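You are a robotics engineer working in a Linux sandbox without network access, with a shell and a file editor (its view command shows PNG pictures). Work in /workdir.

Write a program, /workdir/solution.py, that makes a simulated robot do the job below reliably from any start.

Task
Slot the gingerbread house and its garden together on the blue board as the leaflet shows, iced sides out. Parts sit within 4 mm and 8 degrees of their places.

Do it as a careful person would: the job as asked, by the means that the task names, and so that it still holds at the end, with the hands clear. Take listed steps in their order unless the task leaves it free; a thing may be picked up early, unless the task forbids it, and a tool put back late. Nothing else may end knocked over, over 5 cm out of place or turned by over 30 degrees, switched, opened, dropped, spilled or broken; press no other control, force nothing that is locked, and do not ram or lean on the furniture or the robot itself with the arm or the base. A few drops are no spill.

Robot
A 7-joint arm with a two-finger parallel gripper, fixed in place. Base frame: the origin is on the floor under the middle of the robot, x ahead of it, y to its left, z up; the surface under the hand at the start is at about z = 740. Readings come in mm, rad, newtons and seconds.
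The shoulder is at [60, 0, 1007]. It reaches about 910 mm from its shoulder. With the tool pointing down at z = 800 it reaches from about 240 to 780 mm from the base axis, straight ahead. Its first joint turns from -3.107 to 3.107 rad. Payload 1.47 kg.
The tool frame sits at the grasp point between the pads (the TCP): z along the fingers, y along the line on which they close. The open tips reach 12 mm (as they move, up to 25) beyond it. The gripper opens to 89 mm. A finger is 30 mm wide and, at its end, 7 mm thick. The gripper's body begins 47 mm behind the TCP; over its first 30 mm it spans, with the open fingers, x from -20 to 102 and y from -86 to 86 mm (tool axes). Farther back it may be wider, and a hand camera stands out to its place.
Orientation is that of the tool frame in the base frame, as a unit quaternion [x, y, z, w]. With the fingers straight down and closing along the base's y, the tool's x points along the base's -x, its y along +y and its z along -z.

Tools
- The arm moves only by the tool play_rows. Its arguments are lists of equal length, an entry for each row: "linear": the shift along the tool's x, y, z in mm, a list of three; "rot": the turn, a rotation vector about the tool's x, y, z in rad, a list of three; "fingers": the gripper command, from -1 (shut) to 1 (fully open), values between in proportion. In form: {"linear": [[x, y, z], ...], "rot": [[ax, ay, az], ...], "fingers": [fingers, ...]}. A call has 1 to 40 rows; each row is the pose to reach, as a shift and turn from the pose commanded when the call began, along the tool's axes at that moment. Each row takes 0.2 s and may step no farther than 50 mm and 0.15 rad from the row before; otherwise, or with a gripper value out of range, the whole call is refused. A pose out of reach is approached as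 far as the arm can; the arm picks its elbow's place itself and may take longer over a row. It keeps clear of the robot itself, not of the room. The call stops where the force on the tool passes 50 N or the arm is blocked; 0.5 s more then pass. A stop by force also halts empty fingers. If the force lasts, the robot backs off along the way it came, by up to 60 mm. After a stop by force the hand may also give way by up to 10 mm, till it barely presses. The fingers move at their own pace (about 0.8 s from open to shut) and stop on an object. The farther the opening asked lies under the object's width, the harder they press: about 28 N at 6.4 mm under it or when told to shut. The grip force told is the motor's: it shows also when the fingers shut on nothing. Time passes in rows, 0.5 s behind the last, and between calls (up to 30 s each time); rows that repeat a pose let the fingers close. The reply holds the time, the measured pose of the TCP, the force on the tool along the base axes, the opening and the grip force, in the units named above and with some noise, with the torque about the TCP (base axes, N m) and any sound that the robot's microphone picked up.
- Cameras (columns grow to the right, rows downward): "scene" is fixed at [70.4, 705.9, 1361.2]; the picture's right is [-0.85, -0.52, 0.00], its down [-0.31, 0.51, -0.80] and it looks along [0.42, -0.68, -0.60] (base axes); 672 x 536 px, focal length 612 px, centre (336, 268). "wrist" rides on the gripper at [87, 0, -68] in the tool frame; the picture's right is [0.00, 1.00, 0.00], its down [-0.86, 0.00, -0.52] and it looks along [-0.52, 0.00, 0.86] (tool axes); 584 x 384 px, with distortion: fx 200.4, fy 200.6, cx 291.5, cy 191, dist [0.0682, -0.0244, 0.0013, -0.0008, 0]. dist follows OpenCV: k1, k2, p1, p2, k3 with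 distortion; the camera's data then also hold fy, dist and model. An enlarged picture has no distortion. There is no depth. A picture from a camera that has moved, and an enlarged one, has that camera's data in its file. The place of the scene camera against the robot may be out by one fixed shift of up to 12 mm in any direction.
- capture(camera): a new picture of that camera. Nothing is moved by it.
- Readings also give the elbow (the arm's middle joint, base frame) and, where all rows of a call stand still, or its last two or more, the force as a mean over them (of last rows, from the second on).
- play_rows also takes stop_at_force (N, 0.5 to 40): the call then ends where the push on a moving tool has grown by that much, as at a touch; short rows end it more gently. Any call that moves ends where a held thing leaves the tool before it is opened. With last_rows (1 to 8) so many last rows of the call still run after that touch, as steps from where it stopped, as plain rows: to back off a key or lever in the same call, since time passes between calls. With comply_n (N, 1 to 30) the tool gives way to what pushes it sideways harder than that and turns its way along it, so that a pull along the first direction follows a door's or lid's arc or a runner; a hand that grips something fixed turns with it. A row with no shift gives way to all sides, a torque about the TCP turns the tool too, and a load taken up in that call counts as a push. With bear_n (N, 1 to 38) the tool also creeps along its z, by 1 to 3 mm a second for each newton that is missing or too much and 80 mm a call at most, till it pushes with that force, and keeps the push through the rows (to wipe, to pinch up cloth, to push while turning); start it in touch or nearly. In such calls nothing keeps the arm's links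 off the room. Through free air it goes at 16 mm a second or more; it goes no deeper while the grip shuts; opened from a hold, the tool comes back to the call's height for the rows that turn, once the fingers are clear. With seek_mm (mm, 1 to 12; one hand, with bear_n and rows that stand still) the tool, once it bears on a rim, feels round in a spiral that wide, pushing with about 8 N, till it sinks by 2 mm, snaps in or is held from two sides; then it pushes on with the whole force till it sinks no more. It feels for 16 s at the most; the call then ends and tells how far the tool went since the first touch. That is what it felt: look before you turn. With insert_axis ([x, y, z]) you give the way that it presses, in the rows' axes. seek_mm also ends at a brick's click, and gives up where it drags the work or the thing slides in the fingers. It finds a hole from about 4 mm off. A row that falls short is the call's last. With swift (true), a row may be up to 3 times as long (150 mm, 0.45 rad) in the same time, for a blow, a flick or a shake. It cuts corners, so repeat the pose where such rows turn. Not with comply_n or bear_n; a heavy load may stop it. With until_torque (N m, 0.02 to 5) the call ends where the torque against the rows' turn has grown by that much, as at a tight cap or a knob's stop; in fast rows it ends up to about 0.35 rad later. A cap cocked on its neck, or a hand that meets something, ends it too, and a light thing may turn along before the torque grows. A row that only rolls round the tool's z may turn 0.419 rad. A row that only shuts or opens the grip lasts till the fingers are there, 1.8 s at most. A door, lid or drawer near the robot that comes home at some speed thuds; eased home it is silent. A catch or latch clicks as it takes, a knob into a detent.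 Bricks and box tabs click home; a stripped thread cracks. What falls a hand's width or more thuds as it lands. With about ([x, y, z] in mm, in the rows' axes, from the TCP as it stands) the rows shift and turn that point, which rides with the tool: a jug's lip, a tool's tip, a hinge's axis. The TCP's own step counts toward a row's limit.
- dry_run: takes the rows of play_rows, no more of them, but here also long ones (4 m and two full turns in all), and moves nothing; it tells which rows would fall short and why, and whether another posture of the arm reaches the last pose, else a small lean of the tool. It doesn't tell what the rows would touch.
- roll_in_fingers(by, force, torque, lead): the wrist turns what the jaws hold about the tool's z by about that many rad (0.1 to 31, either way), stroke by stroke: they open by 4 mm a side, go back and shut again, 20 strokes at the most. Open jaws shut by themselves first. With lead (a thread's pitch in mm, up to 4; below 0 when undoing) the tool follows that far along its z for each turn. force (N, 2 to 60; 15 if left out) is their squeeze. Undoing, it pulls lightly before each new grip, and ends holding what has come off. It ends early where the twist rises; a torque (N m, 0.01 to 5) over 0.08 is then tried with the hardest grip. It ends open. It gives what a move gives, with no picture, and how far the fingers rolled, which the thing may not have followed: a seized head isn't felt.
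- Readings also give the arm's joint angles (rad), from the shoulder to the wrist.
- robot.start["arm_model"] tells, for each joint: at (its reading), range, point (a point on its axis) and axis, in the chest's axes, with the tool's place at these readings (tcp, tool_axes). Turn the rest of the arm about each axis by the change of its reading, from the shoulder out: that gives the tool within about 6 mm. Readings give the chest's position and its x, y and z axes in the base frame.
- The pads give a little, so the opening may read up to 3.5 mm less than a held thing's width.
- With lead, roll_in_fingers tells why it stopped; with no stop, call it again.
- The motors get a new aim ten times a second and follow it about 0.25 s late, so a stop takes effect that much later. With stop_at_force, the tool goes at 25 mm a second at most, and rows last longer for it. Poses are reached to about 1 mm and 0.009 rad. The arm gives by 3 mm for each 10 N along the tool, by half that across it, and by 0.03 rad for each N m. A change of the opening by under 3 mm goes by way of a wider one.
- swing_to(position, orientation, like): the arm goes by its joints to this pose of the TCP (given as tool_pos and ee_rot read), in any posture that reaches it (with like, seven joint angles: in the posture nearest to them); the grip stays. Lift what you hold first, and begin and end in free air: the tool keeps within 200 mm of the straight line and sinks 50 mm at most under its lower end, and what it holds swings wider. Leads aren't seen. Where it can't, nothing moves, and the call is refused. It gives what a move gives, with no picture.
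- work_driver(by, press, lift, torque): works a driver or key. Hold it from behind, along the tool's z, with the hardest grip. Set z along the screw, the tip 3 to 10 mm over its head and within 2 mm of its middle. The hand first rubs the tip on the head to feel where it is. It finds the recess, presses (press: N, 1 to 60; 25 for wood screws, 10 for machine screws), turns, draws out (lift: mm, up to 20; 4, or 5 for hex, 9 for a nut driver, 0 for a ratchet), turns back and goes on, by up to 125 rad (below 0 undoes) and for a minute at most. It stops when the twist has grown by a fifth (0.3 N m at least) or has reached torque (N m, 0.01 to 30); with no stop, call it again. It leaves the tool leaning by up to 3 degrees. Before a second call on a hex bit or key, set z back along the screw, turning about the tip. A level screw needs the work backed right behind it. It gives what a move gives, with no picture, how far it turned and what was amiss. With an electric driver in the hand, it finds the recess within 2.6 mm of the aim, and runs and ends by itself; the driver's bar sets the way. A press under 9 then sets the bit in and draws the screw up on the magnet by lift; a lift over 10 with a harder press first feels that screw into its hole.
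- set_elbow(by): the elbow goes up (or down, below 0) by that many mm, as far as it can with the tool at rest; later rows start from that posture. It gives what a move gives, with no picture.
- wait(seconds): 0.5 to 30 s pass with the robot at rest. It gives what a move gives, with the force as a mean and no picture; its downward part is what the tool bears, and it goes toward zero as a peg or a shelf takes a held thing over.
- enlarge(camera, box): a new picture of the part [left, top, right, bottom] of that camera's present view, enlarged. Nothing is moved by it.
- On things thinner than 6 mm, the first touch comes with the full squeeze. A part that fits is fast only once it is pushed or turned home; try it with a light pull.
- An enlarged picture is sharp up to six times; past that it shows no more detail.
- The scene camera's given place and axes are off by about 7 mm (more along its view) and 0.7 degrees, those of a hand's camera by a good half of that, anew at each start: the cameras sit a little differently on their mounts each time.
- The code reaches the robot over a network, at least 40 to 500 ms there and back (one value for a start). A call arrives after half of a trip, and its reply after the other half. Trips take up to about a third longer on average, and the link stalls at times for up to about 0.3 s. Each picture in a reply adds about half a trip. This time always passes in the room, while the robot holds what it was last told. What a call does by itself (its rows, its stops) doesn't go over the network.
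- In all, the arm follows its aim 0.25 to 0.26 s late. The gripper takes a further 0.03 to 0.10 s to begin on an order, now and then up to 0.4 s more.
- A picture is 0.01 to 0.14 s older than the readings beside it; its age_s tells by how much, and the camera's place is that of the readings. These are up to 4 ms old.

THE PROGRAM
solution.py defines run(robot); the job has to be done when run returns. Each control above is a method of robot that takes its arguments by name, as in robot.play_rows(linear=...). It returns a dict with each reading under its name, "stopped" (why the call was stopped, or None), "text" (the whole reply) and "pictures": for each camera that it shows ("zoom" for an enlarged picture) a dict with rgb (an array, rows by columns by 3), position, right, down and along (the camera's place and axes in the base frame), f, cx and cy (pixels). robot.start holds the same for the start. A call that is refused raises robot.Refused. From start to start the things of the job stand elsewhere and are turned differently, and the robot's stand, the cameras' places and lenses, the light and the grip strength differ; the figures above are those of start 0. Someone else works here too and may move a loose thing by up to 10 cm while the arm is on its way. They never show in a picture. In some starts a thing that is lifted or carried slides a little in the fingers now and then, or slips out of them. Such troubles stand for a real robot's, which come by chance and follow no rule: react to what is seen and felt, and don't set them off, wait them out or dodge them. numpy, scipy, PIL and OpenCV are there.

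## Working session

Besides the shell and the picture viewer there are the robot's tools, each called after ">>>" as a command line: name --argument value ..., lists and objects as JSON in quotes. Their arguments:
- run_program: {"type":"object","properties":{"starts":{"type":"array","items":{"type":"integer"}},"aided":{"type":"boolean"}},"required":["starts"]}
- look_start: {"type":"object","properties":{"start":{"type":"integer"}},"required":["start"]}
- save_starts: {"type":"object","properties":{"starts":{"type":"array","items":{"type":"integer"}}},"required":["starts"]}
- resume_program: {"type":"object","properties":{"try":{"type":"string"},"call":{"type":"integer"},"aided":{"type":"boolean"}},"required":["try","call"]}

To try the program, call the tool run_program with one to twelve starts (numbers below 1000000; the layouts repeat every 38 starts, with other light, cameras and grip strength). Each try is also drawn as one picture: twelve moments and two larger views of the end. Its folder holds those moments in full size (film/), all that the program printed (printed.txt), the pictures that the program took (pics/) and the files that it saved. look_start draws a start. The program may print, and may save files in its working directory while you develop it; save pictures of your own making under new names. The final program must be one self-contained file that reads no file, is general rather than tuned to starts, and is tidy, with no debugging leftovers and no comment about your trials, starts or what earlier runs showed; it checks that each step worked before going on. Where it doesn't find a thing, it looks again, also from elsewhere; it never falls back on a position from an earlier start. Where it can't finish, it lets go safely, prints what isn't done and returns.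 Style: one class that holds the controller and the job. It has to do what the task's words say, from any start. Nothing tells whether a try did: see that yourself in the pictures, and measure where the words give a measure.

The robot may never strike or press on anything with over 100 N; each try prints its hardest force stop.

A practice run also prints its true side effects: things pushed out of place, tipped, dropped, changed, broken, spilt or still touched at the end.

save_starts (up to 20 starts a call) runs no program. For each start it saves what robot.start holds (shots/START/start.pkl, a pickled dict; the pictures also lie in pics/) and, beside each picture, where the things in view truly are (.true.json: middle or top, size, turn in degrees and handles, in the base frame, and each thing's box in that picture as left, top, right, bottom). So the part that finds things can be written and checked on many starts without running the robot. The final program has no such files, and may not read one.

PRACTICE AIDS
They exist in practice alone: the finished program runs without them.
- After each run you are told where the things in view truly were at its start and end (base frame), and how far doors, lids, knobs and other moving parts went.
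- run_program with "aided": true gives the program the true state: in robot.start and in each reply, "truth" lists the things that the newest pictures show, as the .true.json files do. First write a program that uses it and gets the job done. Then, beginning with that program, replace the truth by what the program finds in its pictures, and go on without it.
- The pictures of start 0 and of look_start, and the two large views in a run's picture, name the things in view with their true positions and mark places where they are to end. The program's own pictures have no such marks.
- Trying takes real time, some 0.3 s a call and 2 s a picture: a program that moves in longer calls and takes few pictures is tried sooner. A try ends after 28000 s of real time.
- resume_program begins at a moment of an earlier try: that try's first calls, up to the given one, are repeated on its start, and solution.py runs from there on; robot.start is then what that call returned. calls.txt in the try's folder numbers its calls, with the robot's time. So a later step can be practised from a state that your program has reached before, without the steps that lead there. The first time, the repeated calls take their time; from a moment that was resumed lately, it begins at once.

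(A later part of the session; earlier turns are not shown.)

```bash
cd /workdir; ls; wc -l src/*.py
```

```text
b_all.py
base.py
board_x.pkl
cal.pkl
devfit.py
devlib.py
exp_base.py
f1.txt
f2.txt
mont.py
pics
rect.py
runs
shapes_dev.py
sheet.py
shots
solution.py
src
start0
t1.py
t2.py
t3.py
t4.py
t5.py
t6.py
t7.py
v
  153 src/a_mesh.py
   78 src/b_kit.py
   76 src/c_kin.py
   57 src/d_hand.py
  235 src/e_vision.py
  146 src/f_find.py
  127 src/g_steps.py
  491 src/h_job.py
 1363 total
```

```bash
cd /workdir; cat src/h_job.py
```

```text
# ---------------------------------------------------------------- the job

TRAVEL_HEIGHT = 180         # of the hand's lowest point over the table: clear of the finished house
STEADY = (3, 3, 0.3, 0.1, 0.1, 2)           # how far a board or rack may be off since it was last seen
STANDING = (4, 4, 1, 3, 3, 4)               # the same for a part
# Rounds of views over the whole table: the camera's radius and height, the tool's tilt, and the bearings.
SURVEYS = [(430, 440, 43, (36, 0, -36)), (560, 340, 38, (-45, -15, 15, 45)), (340, 360, 31, (50, 0, -50))]


class Trouble(Exception):
    """A step didn't work."""


class HouseBuilder:
    """Finds the kit with the hand's camera and slots it together."""

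    def __init__(self, robot):
        self.robot = robot
        self.model = arm_model(robot.start)
        self.note(robot.start)
        self.aim, self.opening = self.tool, WIDEST
        self.lenses = [as_six(inverse(self.tool) @ camera_pose(robot.start["pictures"]["wrist"]))]
        self.mount = SimpleNamespace(pose=np.eye(4))
        self.table = 740.0
        self.board, self.things, self.ground, self.skins = None, [], [], {}
        self.held, self.grip = None, None       # the part in the fingers and its pose in the tool's frame
        self.placed = {}                        # by the number of the step

    # ------------------------------------------------------------ moving

    def note(self, reply):
        self.reply, self.joints = reply, np.array(reply["joint angles"])
        self.tool = pose(reply["tool_pos"], Rotation.from_quat(reply["ee_rot"]).as_matrix())

    def follow(self, poses, step=30.0, **options):
        """Takes the tool straight from pose to pose, in rows of the given lengths. Tells whether it got there."""
        rows = [self.aim]
        for goal, length in zip(poses, np.broadcast_to(step, len(poses))):
            start, six = rows[-1], as_six(inverse(rows[-1]) @ goal)
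            count = max(1, int(np.ceil(max(np.linalg.norm(six[:3]) / length, np.linalg.norm(six[3:]) / 0.1))))
            rows += [start @ nudge(six * (k + 1) / count) for k in range(count)]
        for first in range(1, len(rows), 40):
            sixes = np.array([as_six(inverse(self.aim) @ row) for row in rows[first:first + 40]])
            self.note(self.robot.play_rows(linear=sixes[:, :3].tolist(), rot=sixes[:, 3:].tolist(),
                                           fingers=[2 * self.opening / WIDEST - 1] * len(sixes), **options))
            if self.reply["stopped"]:
                self.aim = self.tool
                return False
            self.aim = self.aim @ nudge(sixes[-1])
        return True

    def glide(self, poses, step=30.0):
        """The same through free air, where nothing should stop it."""
        if not self.follow(poses, step):
            raise Trouble(f"a move was stopped: {self.reply['stopped']}")

    def set_fingers(self, opening):
        if opening != self.opening:
            self.opening = opening
            self.follow([self.aim] * 2)

    def swing(self, tool, joints, splits=3):
        """Takes the tool to a pose by the joints, in two halves over a higher point if the straight way isn't free."""
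        way = forward(self.model, np.linspace(self.joints, joints, 25))[0]
        spots = way[:, :3, 3]
        astray = np.linalg.norm(np.cross(spots - spots[0], unit(spots[-1] - spots[0])), axis=1).max()
        heights = [self.lowest(each, self.held, self.grip) for each in way]
        if splits and (astray > 150 or min(heights) < min(heights[0], heights[-1]) - 20
                       or self.clearance(way[2:-2], self.opening, self.held, self.grip) < 10):
            middle = (self.joints + joints) / 2 - (0, 0.04 * splits, 0, 0, 0, 0, 0)
            self.swing(forward(self.model, middle)[0][0], middle, splits - 1)
            return self.swing(tool, joints, splits - 1)
        try:
            self.note(self.robot.swing_to(position=tool[:3, 3].tolist(), like=joints.tolist(),
                                          orientation=Rotation.from_matrix(tool[:3, :3]).as_quat().tolist()))
        except self.robot.Refused as refusal:
            raise Trouble(f"the arm found no way: {refusal}")
        self.aim = self.tool if self.reply["stopped"] else tool
        if self.reply["stopped"]:
            raise Trouble(f"a swing was stopped: {self.reply['stopped']}")

    def come_down(self, way, opening):
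        """Swings to the top of an approach and goes down to where the hand hovers."""
        self.swing(way.top, way.joints)
        self.set_fingers(opening)
        self.glide(way.rise[-2::-1] + [way.hover])

    def withdraw(self, *first):
        """Raises the hand and what it holds to travelling height, by way of some poses."""
        poses = [*first, *self.rise(first[-1] if first else self.aim, self.held, self.grip)]
        if poses:
            self.glide(poses, [12] * len(first) + [35] * (len(poses) - len(first)))

    # ------------------------------------------------------------ planning

    def skin(self, thing):
        if thing.kind not in self.skins:
            self.skins[thing.kind] = surface_points(thing.mesh, 12 if thing.kind == "leaflet" else 6)
        return self.skins[thing.kind]

    @staticmethod
    def lowest(tool, load=None, grip=None):
        """The height of the lowest point of the hand and its load."""
        points = HAND_CORNERS if load is None else np.r_[HAND_CORNERS, apply(grip, load.mesh.edges[:, 0])]
        return (points @ tool[2, :3]).min() + tool[2, 3]

    def rise(self, tool, load=None, grip=None):
        """The way from a tool pose up to travelling height."""
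        height = self.table + TRAVEL_HEIGHT - self.lowest(tool, load, grip)
        return [within_reach(self.model, shift(z=z) @ tool)
                for z in np.linspace(0, height, int(np.ceil(height / 25)) + 1)[1:]] if height > 3 else []

    def clearance(self, tools, opening, load=None, grip=None):
        """The least gap between the hand and its load at some poses and all else. Gaps at the fingers count fourfold.

        Low down, the hand also keeps off the robot's foot and from going far to the side of the outermost things.
        """
        points = np.concatenate([np.zeros((0, 3))] + [apply(thing.pose, self.skin(thing))
                                                      for thing in self.things if thing is not load])
        spots = np.array(tools)[:, :3, 3]
        points = points[((points > spots.min(axis=0) - 260) & (points < spots.max(axis=0) + 260)).all(axis=1)]
        sides = [spot[1] for spot in self.ground] + [-350, 350]
        boxes = hand_boxes(opening)
        weights, corners, least = np.where(np.arange(len(boxes)) < 4, 4, 1), box_corners(boxes), np.inf
        for tool in tools:
            placed = apply(tool, corners)
            gaps = np.minimum(box_gaps(boxes, apply(inverse(tool), points)),
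                              placed[:, 2].reshape(8, -1).min(axis=0) - self.table)
            least = min(least, (gaps * weights).min(),
                        np.linalg.norm(placed[:, :2] - self.model.points[1, :2], axis=1).min() - 110)
            if placed[:, 2].min() < self.table + 150:
                least = min(least, placed[:, 1].min() - min(sides) + 110, max(sides) + 110 - placed[:, 1].max())
            if load:
                box = np.array([[load.mesh.edges.min(axis=(0, 1)), load.mesh.edges.max(axis=(0, 1))]])
                least = min(least, box_gaps(box, apply(inverse(tool @ grip), points))[0])
            if least < 0:
                break
        return least

    def approach(self, thing, standing, grip, contact, offsets, opening):
        """The way between travelling height and a tool pose at which a part is gripped or let go, with its cost.

        The offsets (in the base frame) are the corners of the first stretch; the last of them is where the hand hovers.
        """
        corners = [contact] + [shift(*offset) @ contact for offset in offsets]
        near = [shift(*(k * (b - a)[:3, 3] / 4)) @ a for a, b in zip(corners, corners[1:]) for k in range(4)]
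        way = SimpleNamespace(cost=np.inf, hover=corners[-1])
        actual, thing.pose = thing.pose, standing
        gap = self.clearance(near, opening)
        if gap > 3:
            way.rise = self.rise(way.hover, thing, grip)
            way.top = (corners + way.rise)[-1]
            gap = min(gap, self.clearance([way.hover] + way.rise, opening),
                      self.clearance(way.rise[1:] + [way.top], opening, thing, grip) + 3)
        thing.pose = actual
        if gap > 3:
            joints, cost = posture(self.model, contact)
            above, short = solve_joints(self.model, np.array([way.hover, way.top]), [joints, joints])
            if short.max() < 1.5:
                way.cost, way.joints = cost + 0.5 * max(0, 10 - gap), above[1]
        return way

    def plan(self, thing, goals):
        """The best way to take a part to one of some goals (pose, cost, offsets); None if there is none."""
        def rough_cost(tool, offset):
            spare = -beyond_reach(self.model, np.array([tool, shift(*offset) @ tool])).max()
            return (lean(tool) / 35) ** 2 + max(0, 25 - spare) / 15 if spare > 5 and lean(tool) < 60 else np.inf

        pairs = []
        for index, grasp in enumerate(grasps(thing)):
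            cost = grasp.cost + rough_cost(grasp.tool, grasp.lift)
            stick_shows = thing.kind != "lollipop" or grasp.grip[0, 2] < -0.3
            pairs += [(cost + extra + rough_cost(goal @ inverse(grasp.grip), offsets[-1]), index, grasp, goal, offsets)
                      for goal, extra, offsets in goals if cost < np.inf and (stick_shows or goal[2, 2] < 0.7)]
        picks, best = {}, SimpleNamespace(cost=np.inf)
        for cost, index, grasp, goal, offsets in sorted(pairs, key=lambda pair: pair[0]):
            if cost >= best.cost - 1:
                break
            if index not in picks:
                picks[index] = self.approach(thing, thing.pose, grasp.grip, grasp.tool, [grasp.lift], grasp.opening)
            cost += picks[index].cost
            if cost < best.cost - 1:
                put = self.approach(thing, goal, grasp.grip, goal @ inverse(grasp.grip), offsets,
                                    min(grasp.opening, HANDLING[thing.kind].opening))
                if cost + put.cost < best.cost:
                    best = SimpleNamespace(cost=cost + put.cost, index=index, grasp=grasp, goal=goal,
                                           pick=picks[index], put=put)
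        return best if best.cost < np.inf else None

    def plan_step(self, thing, place):
        """The best way to take a part straight to its place on the board."""
        goals = [(self.board.pose @ place @ seat, cost) for seat, cost in seats(thing.kind)]
        return self.plan(thing, [(goal, cost, entry_offsets(thing.kind, goal)) for goal, cost in goals])

    def free_spots(self, thing):
        """Spots of bare table among the kit that are easy to reach, the roomiest first."""
        spots = np.mgrid[300:720:15, -500:501:15].reshape(2, -1).T
        outline_of_kit = cv2.convexHull(np.array(self.ground, np.float32))
        spots = spots[[cv2.pointPolygonTest(outline_of_kit, spot.tolist(), True) > 20 for spot in spots]]
        taken = np.concatenate([apply(other.pose, self.skin(other))[:, :2] for other in self.things if other is not thing])
        room = cKDTree(taken).query(spots)[0]
        merit = np.minimum(room, 100) - np.abs(np.linalg.norm(spots - self.model.points[1, :2], axis=1) - 450) / 6
        chosen = []
        for k in np.argsort(-merit):
            if room[k] > 40 and all(np.linalg.norm(spots[k] - other) > 80 for other in chosen):
                chosen.append(spots[k])
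        return chosen[:5]

    def plan_stopover(self, thing, place):
        """The best way to lay a part down somewhere from where it can be taken to its place."""
        rest = shift(z=BALL_RADIUS) @ turn("y", -81) @ turn("z", 180) if thing.kind == "lollipop" else np.eye(4)
        lying = thing.pose
        for spot, yaw in product(self.free_spots(thing), (0, -45, 45, -90, 90)):
            stop = shift(*spot, self.table + 1) @ turn("z", np.degrees(np.arctan2(spot[1], spot[0])) + yaw) @ rest
            thing.pose = stop
            footprint = apply(stop, self.skin(thing))
            crowded = any(cKDTree(apply(other.pose, self.skin(other))).query(footprint)[0].min() < 15
                          for other in self.things if other is not thing)
            onward = not crowded and self.plan_step(thing, place)
            thing.pose = lying
            first = onward and self.plan(thing, [(stop, 0, [4 * UP, 25 * UP])])
            if first:
                return first
        return None

    # ------------------------------------------------------------ looking

    def lens(self):
        """The camera's given pose in the tool's frame."""
        return nudge(np.mean(self.lenses, axis=0))

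    def picture(self, points=None):
        """A view from the hand's camera, enlarged round some points."""
        self.note(self.robot.wait(seconds=0.5))
        wrist = self.robot.start["pictures"]["wrist"]
        size = np.array(wrist["rgb"].shape[1::-1])
        middle = half = size / 2
        if points is not None:
            local = apply(inverse(self.tool @ self.lens() @ self.mount.pose), points)
            pixels = np.clip((wrist["cx"], wrist["cy"]) + wrist["f"] * local[:, :2] / np.maximum(local[:, 2:], 20), 0, size)
            half = size * np.clip((np.ptp(pixels, axis=0) / size).max() * 0.55, 0.09, 0.5)
            middle = np.clip((pixels.min(axis=0) + pixels.max(axis=0)) / 2, half, size - half)
        box = np.r_[middle - half, middle + half].round().astype(int).tolist()
        picture = self.robot.enlarge(camera="wrist", box=box)["pictures"]["zoom"]
        self.lenses.append(as_six(inverse(self.tool) @ camera_pose(picture)))
        tool = camera_pose(picture) @ inverse(self.lens())
        view = make_view(picture, self.mount, moved(hand_mesh(self.reply["grip_width"]), tool))
        view.tool = tool
        return view

    def look(self, points, toward, distance=240):
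        """A view of some points from travelling height, as nearly from the given direction as the arm allows."""
        target = (points.min(axis=0) + points.max(axis=0)) / 2
        homeward = unit(np.r_[self.model.points[1, :2] - target[:2], 0])
        options = []
        for blend, roll in product((0, 0.3, 0.6, 1.0, 1.5), range(0, 360, 20)):
            along = -unit(unit(toward) + blend * (homeward + 0.5 * UP))
            right = unit(np.cross(along, (1, 0, 0)))
            tool = pose(target - distance * along, np.c_[right, np.cross(along, right), along])
            tool = tool @ turn("z", roll) @ inverse(self.lens())
            tool = shift(*along / along[2] * max(0, self.table + TRAVEL_HEIGHT - self.lowest(tool))) @ tool
            if beyond_reach(self.model, tool) < -15 and lean(tool) < 65:
                options.append((4 * blend + (lean(tool) / 30) ** 2, tool))
        best = (np.inf, None, None)
        for cost, tool in sorted(options, key=lambda option: option[0]):
            if cost < best[0] - 1 and self.clearance([tool], WIDEST) > 15:
                joints, more = posture(self.model, tool, self.joints)
                best = min(best, (cost + more, tool, joints), key=lambda option: option[0])
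        if best[1] is None:
            raise Trouble("there is no pose to look from")
        self.set_fingers(WIDEST)
        self.swing(*best[1:])
        return self.picture(points)

    def survey(self, radius, height, tilt, bearings):
        views = []
        self.set_fingers(WIDEST)
        for bearing in sorted(bearings, reverse=self.tool[1, 3] > 0):
            spot = shift(*self.model.points[1, :2]) @ turn("z", bearing) @ shift(radius, 0, self.table + height)
            tool = spot @ turn("z", 180) @ turn("y", tilt) @ DOWN @ shift(*-self.lens()[:3, 3])
            tool = within_reach(self.model, tool)
            self.swing(tool, posture(self.model, tool, self.joints)[0])
            views.append(self.picture())
        return views

    def riders(self, base):
        return [thing for thing in self.things if thing.base is base]

    def measure(self, views, base, parts, doubt):
        """Fits some loose parts to the views, and with them the board or rack, whose other parts go along."""
        before = base and base.pose
        fit(views, ([loose(base, STEADY)] if base else []) + parts, self.things, doubt)
        for rider in self.riders(base) if base else ():
            if all(rider is not play.body for play in parts):
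                rider.pose = base.pose @ inverse(before) @ rider.pose

    def find(self, views, kind):
        """Looks for one more thing of a kind that lies on the table, and adds it with what stands in it."""
        if kind == "lollipop":
            patches = [patch for patch in unexplained(views, [RED], self.things, self.table + BALL_RADIUS) if patch[2] > 60]
            found = [find_lollipop(views, spot, self.things, self.table)
                     for _, spot, _ in sorted(patches, key=lambda patch: abs(patch[2] - 400))[:6]]
            thing = max(filter(None, found), key=lambda each: each.support, default=None)
        else:
            thing = make_thing(kind, np.eye(4))
            whole = grouped(thing, rack_parts(thing))
            thing = make_thing(kind, whole.pose) if find_solid(views, whole, [np.eye(4)], self.things, self.table) else None
        if thing:
            self.things += [thing, *rack_parts(thing)]
            self.ground += apply(thing.pose, thing.mesh.edges[:, 0])[:, :2].tolist()
        return thing

    def find_all(self, views, kinds):
        """Finds things of these kinds, with more rounds of views as long as some are missing."""
        for more in [None] + SURVEYS[1:]:
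            seen = self.survey(*more) if more else views
            kinds = [kind for kind in kinds if not self.find(seen, kind)]
            if not kinds:
                return
        print("Not found:", ", ".join(kinds))

    def calibrate(self, views):
        """Finds where the camera really sits on the hand, from views of the board from several sides."""
        corners = apply(self.board.pose, box_corners(np.array([[(-110, -80, 0), (110, 80, 0)]])))
        outward = np.degrees(np.arctan2(*self.board.pose[1::-1, 3]))
        for bearing, slope in ((-90, 0.6), (0, 0.6), (90, 0.6), (180, 0.05)):
            views = views + [self.look(corners, apply(turn("z", outward + bearing), (slope, 0, 1)), 300)]
        bases = [thing for thing in self.things if not is_part(thing)]
        wholes = [grouped(base, self.riders(base)) for base in bases]
        for whole in wholes:
            whole.pose = shift(*whole.pose[:3, 3]) @ turn("z", heading(whole.pose))
        fit(views, [loose(self.mount, (4, 4, 8, 0.6, 0.6, 0.6))] + [loose(whole, (20, 20, 20, 0.1, 0.1, 3)) for whole in wholes],
            [thing for thing in self.things if thing.kind == "leaflet"], 16)
        if wholes[0].support < 0.6:
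            raise Trouble("the board didn't show as it should")
        self.table = wholes[0].pose[2, 3] - 12
        for base, whole in zip(bases, wholes):
            whole.pose[2, 3] = self.table + (12 if base is self.board else 10)
            for thing in self.riders(base) + [base]:
                thing.pose = whole.pose @ inverse(base.pose) @ thing.pose

    def get_bearings(self):
        views = self.survey(*SURVEYS[0])
        self.things += filter(None, [find_leaflet(views, self.table)])
        self.find_all(views, ["board", "wall rack", "garden rack"])
        self.board = next((thing for thing in self.things if thing.kind == "board"), None)
        if self.board is None:
            raise Trouble("there is no board")
        self.calibrate(views)
        self.find_all(views, ["roof", "roof", "lollipop", "lollipop"])

    def inspect(self, thing):
        """Measures a part from close by and checks which side is iced. Returns the views."""
        points = extent(thing, 15 if thing.base is None else 35)
        face = thing.pose[:3, 1] * np.sign(thing.pose[:2, 1] @ (self.model.points[1, :2] - thing.pose[:2, 3]))
        if thing.kind == "lollipop":
            across = unit(np.cross(thing.pose[:3, 2], UP) + 1e-3)
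            views = [self.look(points, UP + side * 0.45 * across) for side in (-1, 1)]
        else:
            views = [self.look(points, UP + (thing.kind != "roof") * face)]
        self.measure(views, thing.base, [loose(thing, ANYHOW if thing.kind == "lollipop" else STANDING)], 6)
        if min(each.latest for each in (thing, thing.base or thing)) < 0.5:
            raise Trouble(f"the {thing.kind} isn't where it was")
        if HANDLING[thing.kind].symmetry == 360:
            share, area = icing_share(views[0], thing, self.things)
            if area > 300 and (share > 0.012) != (thing.pose[:3, 1] @ (camera(views[0]) - thing.pose)[:3, 3] < 0):
                thing.pose = thing.pose @ turn("z", 180)
        return views

    # ------------------------------------------------------------ handling

    def pick(self, thing, views, plan):
        self.come_down(plan.pick, plan.grasp.opening)
        views = views + [self.picture(extent(thing, 15))]
        self.measure(views, None, [loose(thing, STANDING)], 3)
        if thing.latest < 0.45:
            raise Trouble(f"the {thing.kind} isn't where it was")
        grasp = grasps(thing)[plan.index]
        contact = self.aim @ inverse(views[-1].tool) @ grasp.tool
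        hover, close = shift(*grasp.lift) @ contact, shift(*grasp.lift / 10) @ contact
        self.follow([hover, close, contact], (10, 5, 2), stop_at_force=5)
        if gap_between(self.aim, contact)[0] > 2.5:
            self.withdraw(shift(*grasp.lift) @ self.aim)
            raise Trouble(f"the fingers met something on the way to the {thing.kind}")
        self.set_fingers(0.0)
        if not grasp.width - 4.5 < self.reply["grip_width"] < grasp.width + 5:
            self.set_fingers(grasp.opening)
            self.withdraw(hover)
            raise Trouble(f"the fingers didn't shut on the {thing.kind}")
        self.held, self.grip, thing.base = thing, grasp.grip, None
        self.withdraw(hover)

    def let_go(self, opening, *way_out):
        self.held.pose = self.tool @ self.grip
        self.held = self.grip = None
        self.set_fingers(opening)
        self.withdraw(*way_out)

    def lay_down(self, plan):
        self.come_down(plan.put, self.opening)
        self.follow([shift(z=4) @ plan.goal @ inverse(self.grip), plan.goal @ inverse(self.grip)], (5, 2), stop_at_force=3)
        self.let_go(plan.grasp.opening, shift(z=25) @ self.aim)

    def mates(self, kind):
        """The placed parts that a kind of part slots into, with their places."""
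        return [(thing, STEPS[step][1]) for step, thing in self.placed.items() if thing.kind == HANDLING[kind].mate]

    def line_up(self, seat):
        """Measures the held part and the board in one view. Returns the part's goal and the pose to command for it."""
        thing, mates = self.held, self.mates(self.held.kind)
        thing.pose = self.tool @ self.grip
        goal = self.board.pose @ seat
        view = self.picture(np.r_[extent(thing, 5), extent(make_thing(thing.kind, goal), 45)])
        thing.pose = view.tool @ self.grip
        spread = (6, 0.3, 6, 10, 10, 10) if thing.kind in ("roof", "lollipop") else (6, 0.3, 6, 0.5, 10, 0.5)
        self.measure([view], self.board, [loose(thing, spread, view.tool)]
                     + [loose(mate, (0.5, 0.5, 0.1, 0.5, 0.5, 0.5)) for mate, _ in mates], 5)
        if self.board.latest < 0.5 or thing.latest < 0.3:
            raise Trouble(f"the {thing.kind} and the board didn't show as they should")
        self.grip = inverse(view.tool) @ thing.pose
        goal = self.board.pose @ seat
        drifts = [mate_drift(mate, self.board.pose @ place, goal) for mate, place in mates]
        if thing.kind != "door" and drifts:
            goal = shift(*np.mean(drifts, axis=0)) @ goal
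        return goal, self.aim @ inverse(view.tool) @ goal @ inverse(self.grip)

    def slot_in(self, plan):
        thing, handling = self.held, HANDLING[self.held.kind]
        seat = inverse(self.board.pose) @ plan.goal
        self.come_down(plan.put, self.opening)
        for aside in ((0, 0), (0, 0), (0, 1.2), (0, -1.2), (1.2, 0), (-1.2, 0)):
            goal, contact = self.line_up(seat)
            axis, contact = goal[:3, 2], shift(*goal[:3, :2] @ aside) @ contact
            entry, hover = (shift(*offset) @ contact for offset in entry_offsets(thing.kind, goal))
            self.glide([hover, entry], 8)
            depths = (handling.entry - 5, 4, -1.0)
            self.follow([shift(*axis * depth) @ contact for depth in depths], (2, 5, 2), stop_at_force=handling.push)
            if (self.tool - contact)[:3, 3] @ axis < 3:
                self.let_go(handling.opening, entry, hover)
                thing.base = self.board
                return
            self.glide([entry, hover], 8)
        raise Trouble(f"the {thing.kind} wouldn't go in")

    def check(self, step, thing):
        """Looks whether a part sits in the place of a step."""
        place = self.board.pose @ STEPS[step][1]
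        outward = {"roof": 0.3 * place[:3, 2], "lollipop": -self.board.pose[:3, 1]}.get(thing.kind, -place[:3, 1])
        view = self.look(extent(make_thing(thing.kind, place), 30), UP + 0.8 * outward)
        self.measure([view], self.board, [loose(thing, (3, 3, 3, 4, 4, 4))]
                     + [loose(mate, (0.5, 0.5, 0.1, 0.5, 0.5, 0.5)) for mate, _ in self.mates(thing.kind)], 5)
        distance, angle = misfit(thing.kind, thing.pose, self.board.pose @ STEPS[step][1])
        if thing.latest < 0.5 or distance > 3.2 or angle > 6.5:
            raise Trouble(f"the {thing.kind} doesn't sit in its place")

    def do_step(self, step):
        kind, place = STEPS[step]
        spare = [thing for thing in self.things
                 if thing.kind == kind and all(thing is not other for other in self.placed.values())]
        if not spare:
            raise Trouble(f"there is no {kind}")
        thing = spare[0]
        views = self.inspect(thing)
        plan = self.plan_step(thing, place)
        if plan is None and kind in ("roof", "lollipop"):
            plan = self.plan_stopover(thing, place)
            if plan:
                self.pick(thing, views, plan)
                self.lay_down(plan)
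                views = self.inspect(thing)
                plan = self.plan_step(thing, place)
        if plan is None:
            raise Trouble(f"the {kind} can't be reached")
        self.pick(thing, views, plan)
        self.slot_in(plan)
        self.check(step, thing)
        self.placed[step] = thing

    def build(self):
        try:
            self.get_bearings()
            for step in range(len(STEPS)):
                self.do_step(step)
        except Trouble as trouble:
            print("Stopped:", trouble)


def run(robot):
    HouseBuilder(robot).build()
```

```bash
cd /workdir; cat src/a_mesh.py src/b_kit.py src/c_kin.py src/d_hand.py
```

```text
from collections import namedtuple
from itertools import combinations, product
from types import SimpleNamespace

import cv2
import numpy as np
from scipy.ndimage import binary_erosion, gaussian_filter1d
from scipy.spatial import cKDTree
from scipy.spatial.transform import Rotation


# ---------------------------------------------------------------- poses (4 x 4 matrices, mm)

def pose(position=(0, 0, 0), rotation=None):
    matrix = np.eye(4)
    matrix[:3, 3] = position
    if rotation is not None:
        matrix[:3, :3] = rotation
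    return matrix


def shift(x=0.0, y=0.0, z=0.0):
    return pose((x, y, z))


def turn(axis, degrees):
    return pose(rotation=Rotation.from_euler(axis, degrees, degrees=True).as_matrix())


def nudge(six):
    """The pose of a shift (mm) and a rotation vector (rad)."""
    return pose(six[:3], Rotation.from_rotvec(six[3:]).as_matrix())


def as_six(matrix):
    return np.r_[matrix[:3, 3], Rotation.from_matrix(matrix[:3, :3]).as_rotvec()]


def inverse(matrix):
    return pose(-matrix[:3, :3].T @ matrix[:3, 3], matrix[:3, :3].T)


def apply(matrix, points):
    return np.asarray(points, float) @ matrix[:3, :3].T + matrix[:3, 3]


def unit(vectors):
    return vectors / np.maximum(np.linalg.norm(vectors, axis=-1, keepdims=True), 1e-12)


def heading(matrix):
    """The turn of a pose's x axis about the vertical, in degrees."""
    return np.degrees(np.arctan2(matrix[1, 0], matrix[0, 0]))


def gap_between(a, b):
    """Distance (mm) and angle (degrees) between two poses."""
    six = as_six(inverse(a) @ b)
    return np.linalg.norm(six[:3]), np.degrees(np.linalg.norm(six[3:]))


# ---------------------------------------------------------------- solids

TABLE, BLUE, WHITE, WOOD, BISCUIT, GREEN, RED, BLACK = range(8)

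# triangles with their colours; edges with the normals of the two faces that meet there
Mesh = namedtuple("Mesh", "triangles colours edges flanks")


def triangulate(ring):
    """Cuts a flat polygon into triangles by clipping its ears."""
    normal = np.cross(ring, np.roll(ring, -1, axis=0)).sum(axis=0)
    left, triangles = list(range(len(ring))), []
    while len(left) > 3:
        for k in range(len(left)):
            ear = [left[k - 1], left[k], left[(k + 1) % len(left)]]
            corners, others = ring[ear], ring[[i for i in left if i not in ear]]
            sides = np.roll(corners, -1, axis=0) - corners
            inside = (np.cross(sides[:, None], others - corners[:, None]) @ normal >= 0).all(axis=0)
            if np.cross(sides[0], sides[1]) @ normal > 0 and not inside.any():
                break
        triangles.append(ear)
        del left[k]
    return triangles + [left]


def loft(rings, colour, closed=True):
    """The solid through flat rings of equally many corners, each anticlockwise seen from the next one."""
    rings = np.asarray(rings, float)
    count, size = rings.shape[:2]
    points = rings.reshape(-1, 3)
    faces = [[r * size + i, r * size + (i + 1) % size, (r + 1) * size + (i + 1) % size, (r + 1) * size + i]
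             for r in range(count - 1) for i in range(size)]
    if closed:
        faces += [list(range(size))[::-1], list(range((count - 1) * size, count * size))]
    triangles, flanks = [], {}
    for face in faces:
        ring = points[face]
        normal = unit(np.cross(ring, np.roll(ring, -1, axis=0)).sum(axis=0))
        triangles += [ring[t] for t in (triangulate(ring) if len(face) > 4 else ([0, 1, 2], [0, 2, 3]))]
        for a, b in zip(face, face[1:] + face[:1]):
            flanks.setdefault((min(a, b), max(a, b)), []).append(normal)
    return Mesh(np.array(triangles), np.full(len(triangles), colour), points[np.array(list(flanks))],
                np.array([(normals[0], normals[-1] * (1 if len(normals) > 1 else -1)) for normals in flanks.values()]))


def join(meshes):
    return Mesh(*(np.concatenate(fields) for fields in zip(*meshes)))


def moved(mesh, matrix):
    return Mesh(apply(matrix, mesh.triangles), mesh.colours, apply(matrix, mesh.edges), mesh.flanks @ matrix[:3, :3].T)


def block(x, y, length, width, foot, top, colour, bevel=0.0):
    """An upright box with its middle at x, y and a bevel round its top."""
    def ring(inset, z):
        return [(x + sx * (length / 2 - inset), y + sy * (width / 2 - inset), z)
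                for sx, sy in ((-1, -1), (1, -1), (1, 1), (-1, 1))]
    return loft([ring(0, foot), ring(0, top - bevel)] + ([ring(bevel, top)] if bevel else []), colour)


def lathe(profile, colour, x=0.0, y=0.0, sides=16, closed=True):
    """A turned solid from (radius, height) pairs."""
    angles = (np.arange(sides) + 0.5) * 2 * np.pi / sides
    return loft([np.c_[x + r * np.cos(angles), y + r * np.sin(angles), np.full(sides, z)] for r, z in profile],
                colour, closed)


def plate(half_outline, colour, thickness=7.0):
    """An upright plate from the right half of its outline (x, z), given from the foot up. Its iced face looks to -y."""
    outline = list(half_outline) + [(-x, z) for x, z in half_outline[::-1] if x]
    return loft([[(x, y, z) for x, z in outline] for y in (thickness / 2, -thickness / 2)], colour)


def cast(mesh, origin, rays):
    """What rays from one point meet first: distance (in ray lengths), colour and face normal."""
    corners = (mesh.triangles - origin).astype(np.float32)
    normals = np.cross(corners[:, 1] - corners[:, 0], corners[:, 2] - corners[:, 0])
    heights = (normals * corners[:, 0]).sum(axis=1)
    facing = heights < 0
    corners, normals, heights, colours = corners[facing], normals[facing], heights[facing], mesh.colours[facing]
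    distance, colour, normal = np.full(len(rays), np.inf), np.full(len(rays), TABLE), np.zeros((len(rays), 3))
    rays = rays.astype(np.float32)
    within = np.ones((len(rays), len(corners)), bool)
    for k in range(3):
        within &= rays @ np.cross(corners[:, k], corners[:, k - 1]).T >= 0
    ray, face = np.nonzero(within)
    reach = heights[face] / np.minimum((rays[ray] * normals[face]).sum(axis=1), -1e-9)
    order = np.argsort(-reach)
    ray, face = ray[order], face[order]
    distance[ray], colour[ray], normal[ray] = reach[order], colours[face], unit(normals[face])
    return distance, colour, normal


# ---------------------------------------------------------------- the kit

SLOPE = 35.0                      # of the roof, degrees
PEG = np.array([37.6, 77.7])      # foot of a gable's peg (x, z)
BALL_RADIUS, STICK_LENGTH = 11.4, 56.5      # the length is taken from the ball's middle


def gable_outline():
    up, out = (np.array([-np.cos(np.radians(SLOPE)), np.sin(np.radians(SLOPE))]),
               np.array([np.sin(np.radians(SLOPE)), np.cos(np.radians(SLOPE))]))
    peg = [tuple(PEG + a * up + b * out) for a, b in
           ((-4.6, 0), (-4.6, 10), (-2.8, 13.5), (2.8, 13.5), (4.6, 10), (4.6, 0))]
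    return [(34, 0), (35.5, 3), (35.5, 35), (44.5, 35), (44.5, 3), (46, 0), (60, 0), (60, 62),
            *peg, (6, 99.8), (4.4, 96.5), (4.4, 86)]


def board_mesh():
    parts = [block(0, 0, 260, 190, -12, 0, BLUE, 2.5)]
    rails = [(-30, -33.3, 42, 5)]
    for s in (-1, 1):
        rails += [(-30 + s * 18.4, -27.8, 5, 6), (76, -66 + s * 6.5, 56, 5), (76 + s * 39.3, -66, 5, 12),
                  (86 + s * 33.3, 35, 5, 12)]
        for t in (-1, 1):
            rails += [(-30 + s * 40 + t * 6.5, 22, 5, 54), (-30 + s * 40, 22 + t * 61.3, 12, 5),
                      (86 + s * 16.5, 35 + t * 6.5, 15, 5)]
        parts.append(lathe([(9, 0), (7, 16), (4.1, 16), (3, 14), (3, 0)], WHITE, -30 + s * 36, -68, closed=False))
    return join(parts + [block(*rail, 0, 12, WHITE, 2) for rail in rails])


def rack_mesh(slots, sockets=()):
    rails = [block(x, y + s * 7.2, length, 5, 0, 12, WOOD, 2) for _, x, y, length in slots for s in (-1, 1)]
    return join([block(0, 0, 150, 220, -10, 0, WOOD, 2), *rails,
                 *(lathe([(9, 0), (7, 16)], WOOD, x, y) for x, y in sockets)])


def roof_mesh():
    outline = [(0, -60), (38, -60), (38, 60), (0, 60), (0, 45.3), (5.9, 45.3), (5.9, 34.7), (0, 34.7),
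               (0, -34.7), (5.9, -34.7), (5.9, -45.3), (0, -45.3)]
    half = loft([[(x, y, z) for x, y in outline] for z in (0, 7)], BISCUIT)
    return join([half, moved(half, turn("z", 180)), lathe([(10.5, 7), (10.3, 19.2), (7.6, 24.2), (3, 26)], RED)])


def lollipop_mesh():
    """The ball's middle is the origin and the stick points along -z."""
    borders = (167, 153, 125.6, 108.3, 81, 64, 35, 2)
    bands = [lathe([(BALL_RADIUS * np.sin(t), BALL_RADIUS * np.cos(t)) for t in np.radians(np.linspace(low, high, 3))],
                   RED if k % 2 else WHITE, closed=False) for k, (low, high) in enumerate(zip(borders, borders[1:]))]
    stick = lathe([(1, -STICK_LENGTH), (2.1, 1 - STICK_LENGTH), (2.5, 2.5 - STICK_LENGTH), (2.5, -11)], WHITE, sides=10)
    return join([*bands, stick])


TREE_SIDE = [(30, 0), (30, 14), (21, 30), (26, 30), (15, 52), (20, 52)]

# What stands in the racks: (kind, x, y, length of the rails).
SLOTS = {
    "wall rack": [("wall", 0, -90, 54), ("wall", 0, -33, 54), ("gable", 0, 27.5, 54), ("gable", 0, 88, 54)],
    "garden rack": [("door", -53, -90, 24), ("fence", 30, -90, 52), ("ridge", 0, -33, 52),
                    ("short tree", -40, 27, 44), ("tall tree", 40, 27, 44)],
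}

MESHES = {
    "board": board_mesh(),
    "wall rack": rack_mesh(SLOTS["wall rack"]),
    "garden rack": rack_mesh(SLOTS["garden rack"], [(-36, 85), (36, 85)]),
    "wall": plate([(58, 0), (58, 68), (46, 68), (44.5, 65), (44.5, 34), (35.5, 34), (35.5, 65), (34, 68)], BISCUIT),
    "gable": plate(gable_outline(), BISCUIT),
    "ridge": plate([(34, 0), (35.4, 3.5), (35.4, 6), (44.6, 6), (44.6, 3.5), (46, 0), (54, 0), (54, 36), (12, 36),
                    (12, 60), (15, 60), (15, 68)], BISCUIT),
    "door": plate([(15, 0), *((15 * np.cos(t), 35 + 15 * np.sin(t)) for t in np.radians(np.arange(0, 90, 15))),
                   (0, 50)], RED),
    "fence": plate([(36, 0), (36, 30), (27, 40), (18, 30), (9, 40), (0, 30)], BISCUIT),
    "short tree": plate([*TREE_SIDE, (15, 60), (6, 60), (4.4, 57), (4.4, 30)], GREEN),
    "tall tree": plate([(4.4, 31), (4.4, 3), (6, 0), *TREE_SIDE, (0, 84)], GREEN),
    "roof": roof_mesh(),
    "lollipop": lollipop_mesh(),
}


# ---------------------------------------------------------------- the arm's kinematics

def forward(model, joints):
    """For n joint vectors: the tool's poses (n, 4, 4) and each joint's point and axis (n, 7, 3)."""
    joints = np.atleast_2d(joints)
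    rotation, offset = np.tile(np.eye(3), (len(joints), 1, 1)), np.zeros((len(joints), 3))
    points, axes = [], []
    for k in range(7):
        points.append(rotation @ model.points[k] + offset)
        axes.append(rotation @ model.axes[k])
        angle = (joints[:, k] - model.at[k])[:, None, None]
        skew = np.cross(np.eye(3), model.axes[k])
        rotation = rotation @ (np.eye(3) + np.sin(angle) * skew + (1 - np.cos(angle)) * (skew @ skew))
        offset = points[-1] - rotation @ model.points[k]
    tools = np.tile(np.eye(4), (len(joints), 1, 1))
    tools[:, :3, :3], tools[:, :3, 3] = rotation @ model.tool[:3, :3], rotation @ model.tool[:3, 3] + offset
    return tools, np.stack(points, axis=1), np.stack(axes, axis=1)


def solve_joints(model, goals, joints, steps=40):
    """Joint vectors for n tool poses, near the given ones and off the joints' ends, and how far each falls short (mm)."""
    joints, lever = np.array(joints, float), 300.0
    low, high = model.range.T
    for step in range(steps + 1):
        tools, points, axes = forward(model, joints)
        twist = Rotation.from_matrix(goals[:, :3, :3] @ tools[:, :3, :3].transpose(0, 2, 1)).as_rotvec()
        error = np.c_[(goals[:, :3, 3] - tools[:, :3, 3]) / lever, twist]
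        if step == steps:
            return joints, np.linalg.norm(error, axis=1) * lever
        jacobian = np.concatenate([np.cross(axes, tools[:, None, :3, 3] - points) / lever, axes], axis=2)
        wish = 0.6 * (np.clip(joints, low + 0.45, high - 0.45) - joints)
        wish[:, [2, 4]] -= 0.08 * joints[:, [2, 4]]
        wish *= step < steps - 6
        rest = error - np.einsum("nk,nki->ni", wish, jacobian)
        gram = jacobian.transpose(0, 2, 1) @ jacobian + 1e-3 * np.eye(6)
        change = wish + (jacobian @ np.linalg.solve(gram, rest[..., None]))[..., 0]
        change /= np.maximum(1, np.abs(change).max(axis=1, keepdims=True) / 0.4)
        joints = np.clip(joints + change, low + 0.03, high - 0.03)


def arm_model(start):
    given, chest = start["arm_model"], pose(start["chest position"], np.array(start["chest axes"]).T)
    return SimpleNamespace(at=np.array(given["at"]), range=np.array(given["range"]),
                           points=apply(chest, given["point"]), axes=unit(np.array(given["axis"]) @ chest[:3, :3].T),
                           tool=chest @ pose(given["tcp"], Rotation.from_matrix(np.array(given["tool_axes"]).T).as_matrix()))


def beyond_reach(model, tools):
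    """By how many mm the arm is too short for tool poses (below 0: to spare)."""
    hub = tools[..., :3, 3] - 247 * tools[..., :3, 2] - model.points[1]
    along = (hub * tools[..., :3, 2]).sum(axis=-1)
    aside = np.sqrt(np.maximum((hub ** 2).sum(axis=-1) - along ** 2, 0))
    return np.hypot(along, aside - 76) - 649


def within_reach(model, tool, spare=14):
    """The tool pose, drawn toward the robot as far as it takes to reach it."""
    inward = np.r_[unit(model.points[1, :2] - tool[:2, 3]), 0]
    tools = np.tile(tool, (100, 1, 1))
    tools[:, :3, 3] += np.arange(100)[:, None] * 4 * inward
    return tools[(beyond_reach(model, tools) < -spare).argmax()]


def posture(model, tool, near=None):
    """The handiest joint angles for a tool pose, and their cost (infinite if there are none)."""
    bearing = np.arctan2(*(tool[:2, 3] - 150 * tool[:2, 2] - model.points[1, :2])[::-1])
    seeds = [(bearing + swivel, 0.2, -swivel, 1.8, 0, 1.2, roll) for swivel in (0, -0.6, 0.6) for roll in (-2.3, 0, 2.3)]
    joints, short = solve_joints(model, np.tile(tool, (len(seeds), 1, 1)), seeds)
    margins = np.minimum(joints - model.range[:, 0], model.range[:, 1] - joints)
    costs = 0.4 * np.abs(joints[:, [2, 4]]).sum(axis=1) + 5 * np.maximum(0.35 - margins, 0).sum(axis=1)
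    if near is not None:
        costs += 0.1 * np.abs(joints - near).sum(axis=1)
    costs[short > 1.5] = np.inf
    return joints[costs.argmin()], costs.min()


# ---------------------------------------------------------------- the hand

DOWN = turn("y", 180)       # the tool with its fingers down and its camera toward the robot
UP = np.array([0.0, 0.0, 1.0])
WIDEST = 89.0


def tip_depth(opening):
    """How far the fingertips reach beyond the TCP."""
    return np.sqrt(55 ** 2 - (opening / 2 - 8.5) ** 2) - 29.6


def hand_boxes(opening):
    """The hand as boxes (lowest and highest corner, tool frame). The first four are the fingers."""
    half, tip = opening / 2, tip_depth(opening)
    wide = 55 + 0.75 * half
    fingers = [((-16, half, tip - 40), (16, half + 7, tip)), ((-9, half, tip - 44), (9, half + 14, tip - 8))]
    links = [((-14, half + 7, -47), (14, half + 14 + (wide - half - 14) * k / 3, tip - 43 + (k - 1) * (1 - tip) / 3))
             for k in (1, 2, 3)] + [((-14, 0, -75), (14, wide, -47))]
    boxes = [box for low, high in fingers + links
             for box in ((low, high), ((low[0], -high[1], low[2]), (high[0], -low[1], high[2])))]
    return np.array(boxes + [((-26, -51, -80), (26, 51, -47)), ((-38, -51, -160), (38, 51, -80)),
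                             ((-58, -17, -122), (-33, 17, -82)), ((-48, -48, -290), (48, 48, -160)),
                             ((72, -28, -101), (110, 28, -62)), ((36, -15, -128), (84, 15, -90))], float)


def hand_mesh(opening):
    """What the hand hides from its own camera."""
    return join([block(*(low + high)[:2] / 2, *(high - low)[:2], low[2], high[2], BLACK)
                 for low, high in hand_boxes(opening)[:-5]])


def box_corners(boxes):
    return np.concatenate([np.where(high, boxes[:, 1], boxes[:, 0]) for high in product((False, True), repeat=3)])


HAND_CORNERS = box_corners(hand_boxes(30))


def box_gaps(boxes, points):
    """For each box the least distance to any of some points, along the boxes' axes; 30 mm at the most."""
    points = points[((points > boxes.min(axis=(0, 1)) - 30) & (points < boxes.max(axis=(0, 1)) + 30)).all(axis=1)]
    return np.maximum(boxes[:, None, 0] - points, points - boxes[:, None, 1]).max(axis=2).min(axis=1, initial=30)


def surface_points(mesh, spacing):
    """Points all over a mesh, closer together along its edges."""
    a, b, c = mesh.triangles.transpose(1, 0, 2)
    areas = np.linalg.norm(np.cross(b - a, c - a), axis=1) / 2
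    chance = np.random.default_rng(0)
    faces = chance.choice(len(areas), int(areas.sum() / spacing ** 2), p=areas / areas.sum())
    inner = (mesh.triangles[faces] * chance.dirichlet((1, 1, 1), len(faces))[..., None]).sum(axis=1)
    rims = [np.linspace(p, q, int(2 * np.linalg.norm(q - p) / spacing) + 1, endpoint=False) for p, q in mesh.edges]
    points = np.concatenate([inner, *rims])
    return points[np.unique((2 * points / spacing).round(), axis=0, return_index=True)[1]]
```

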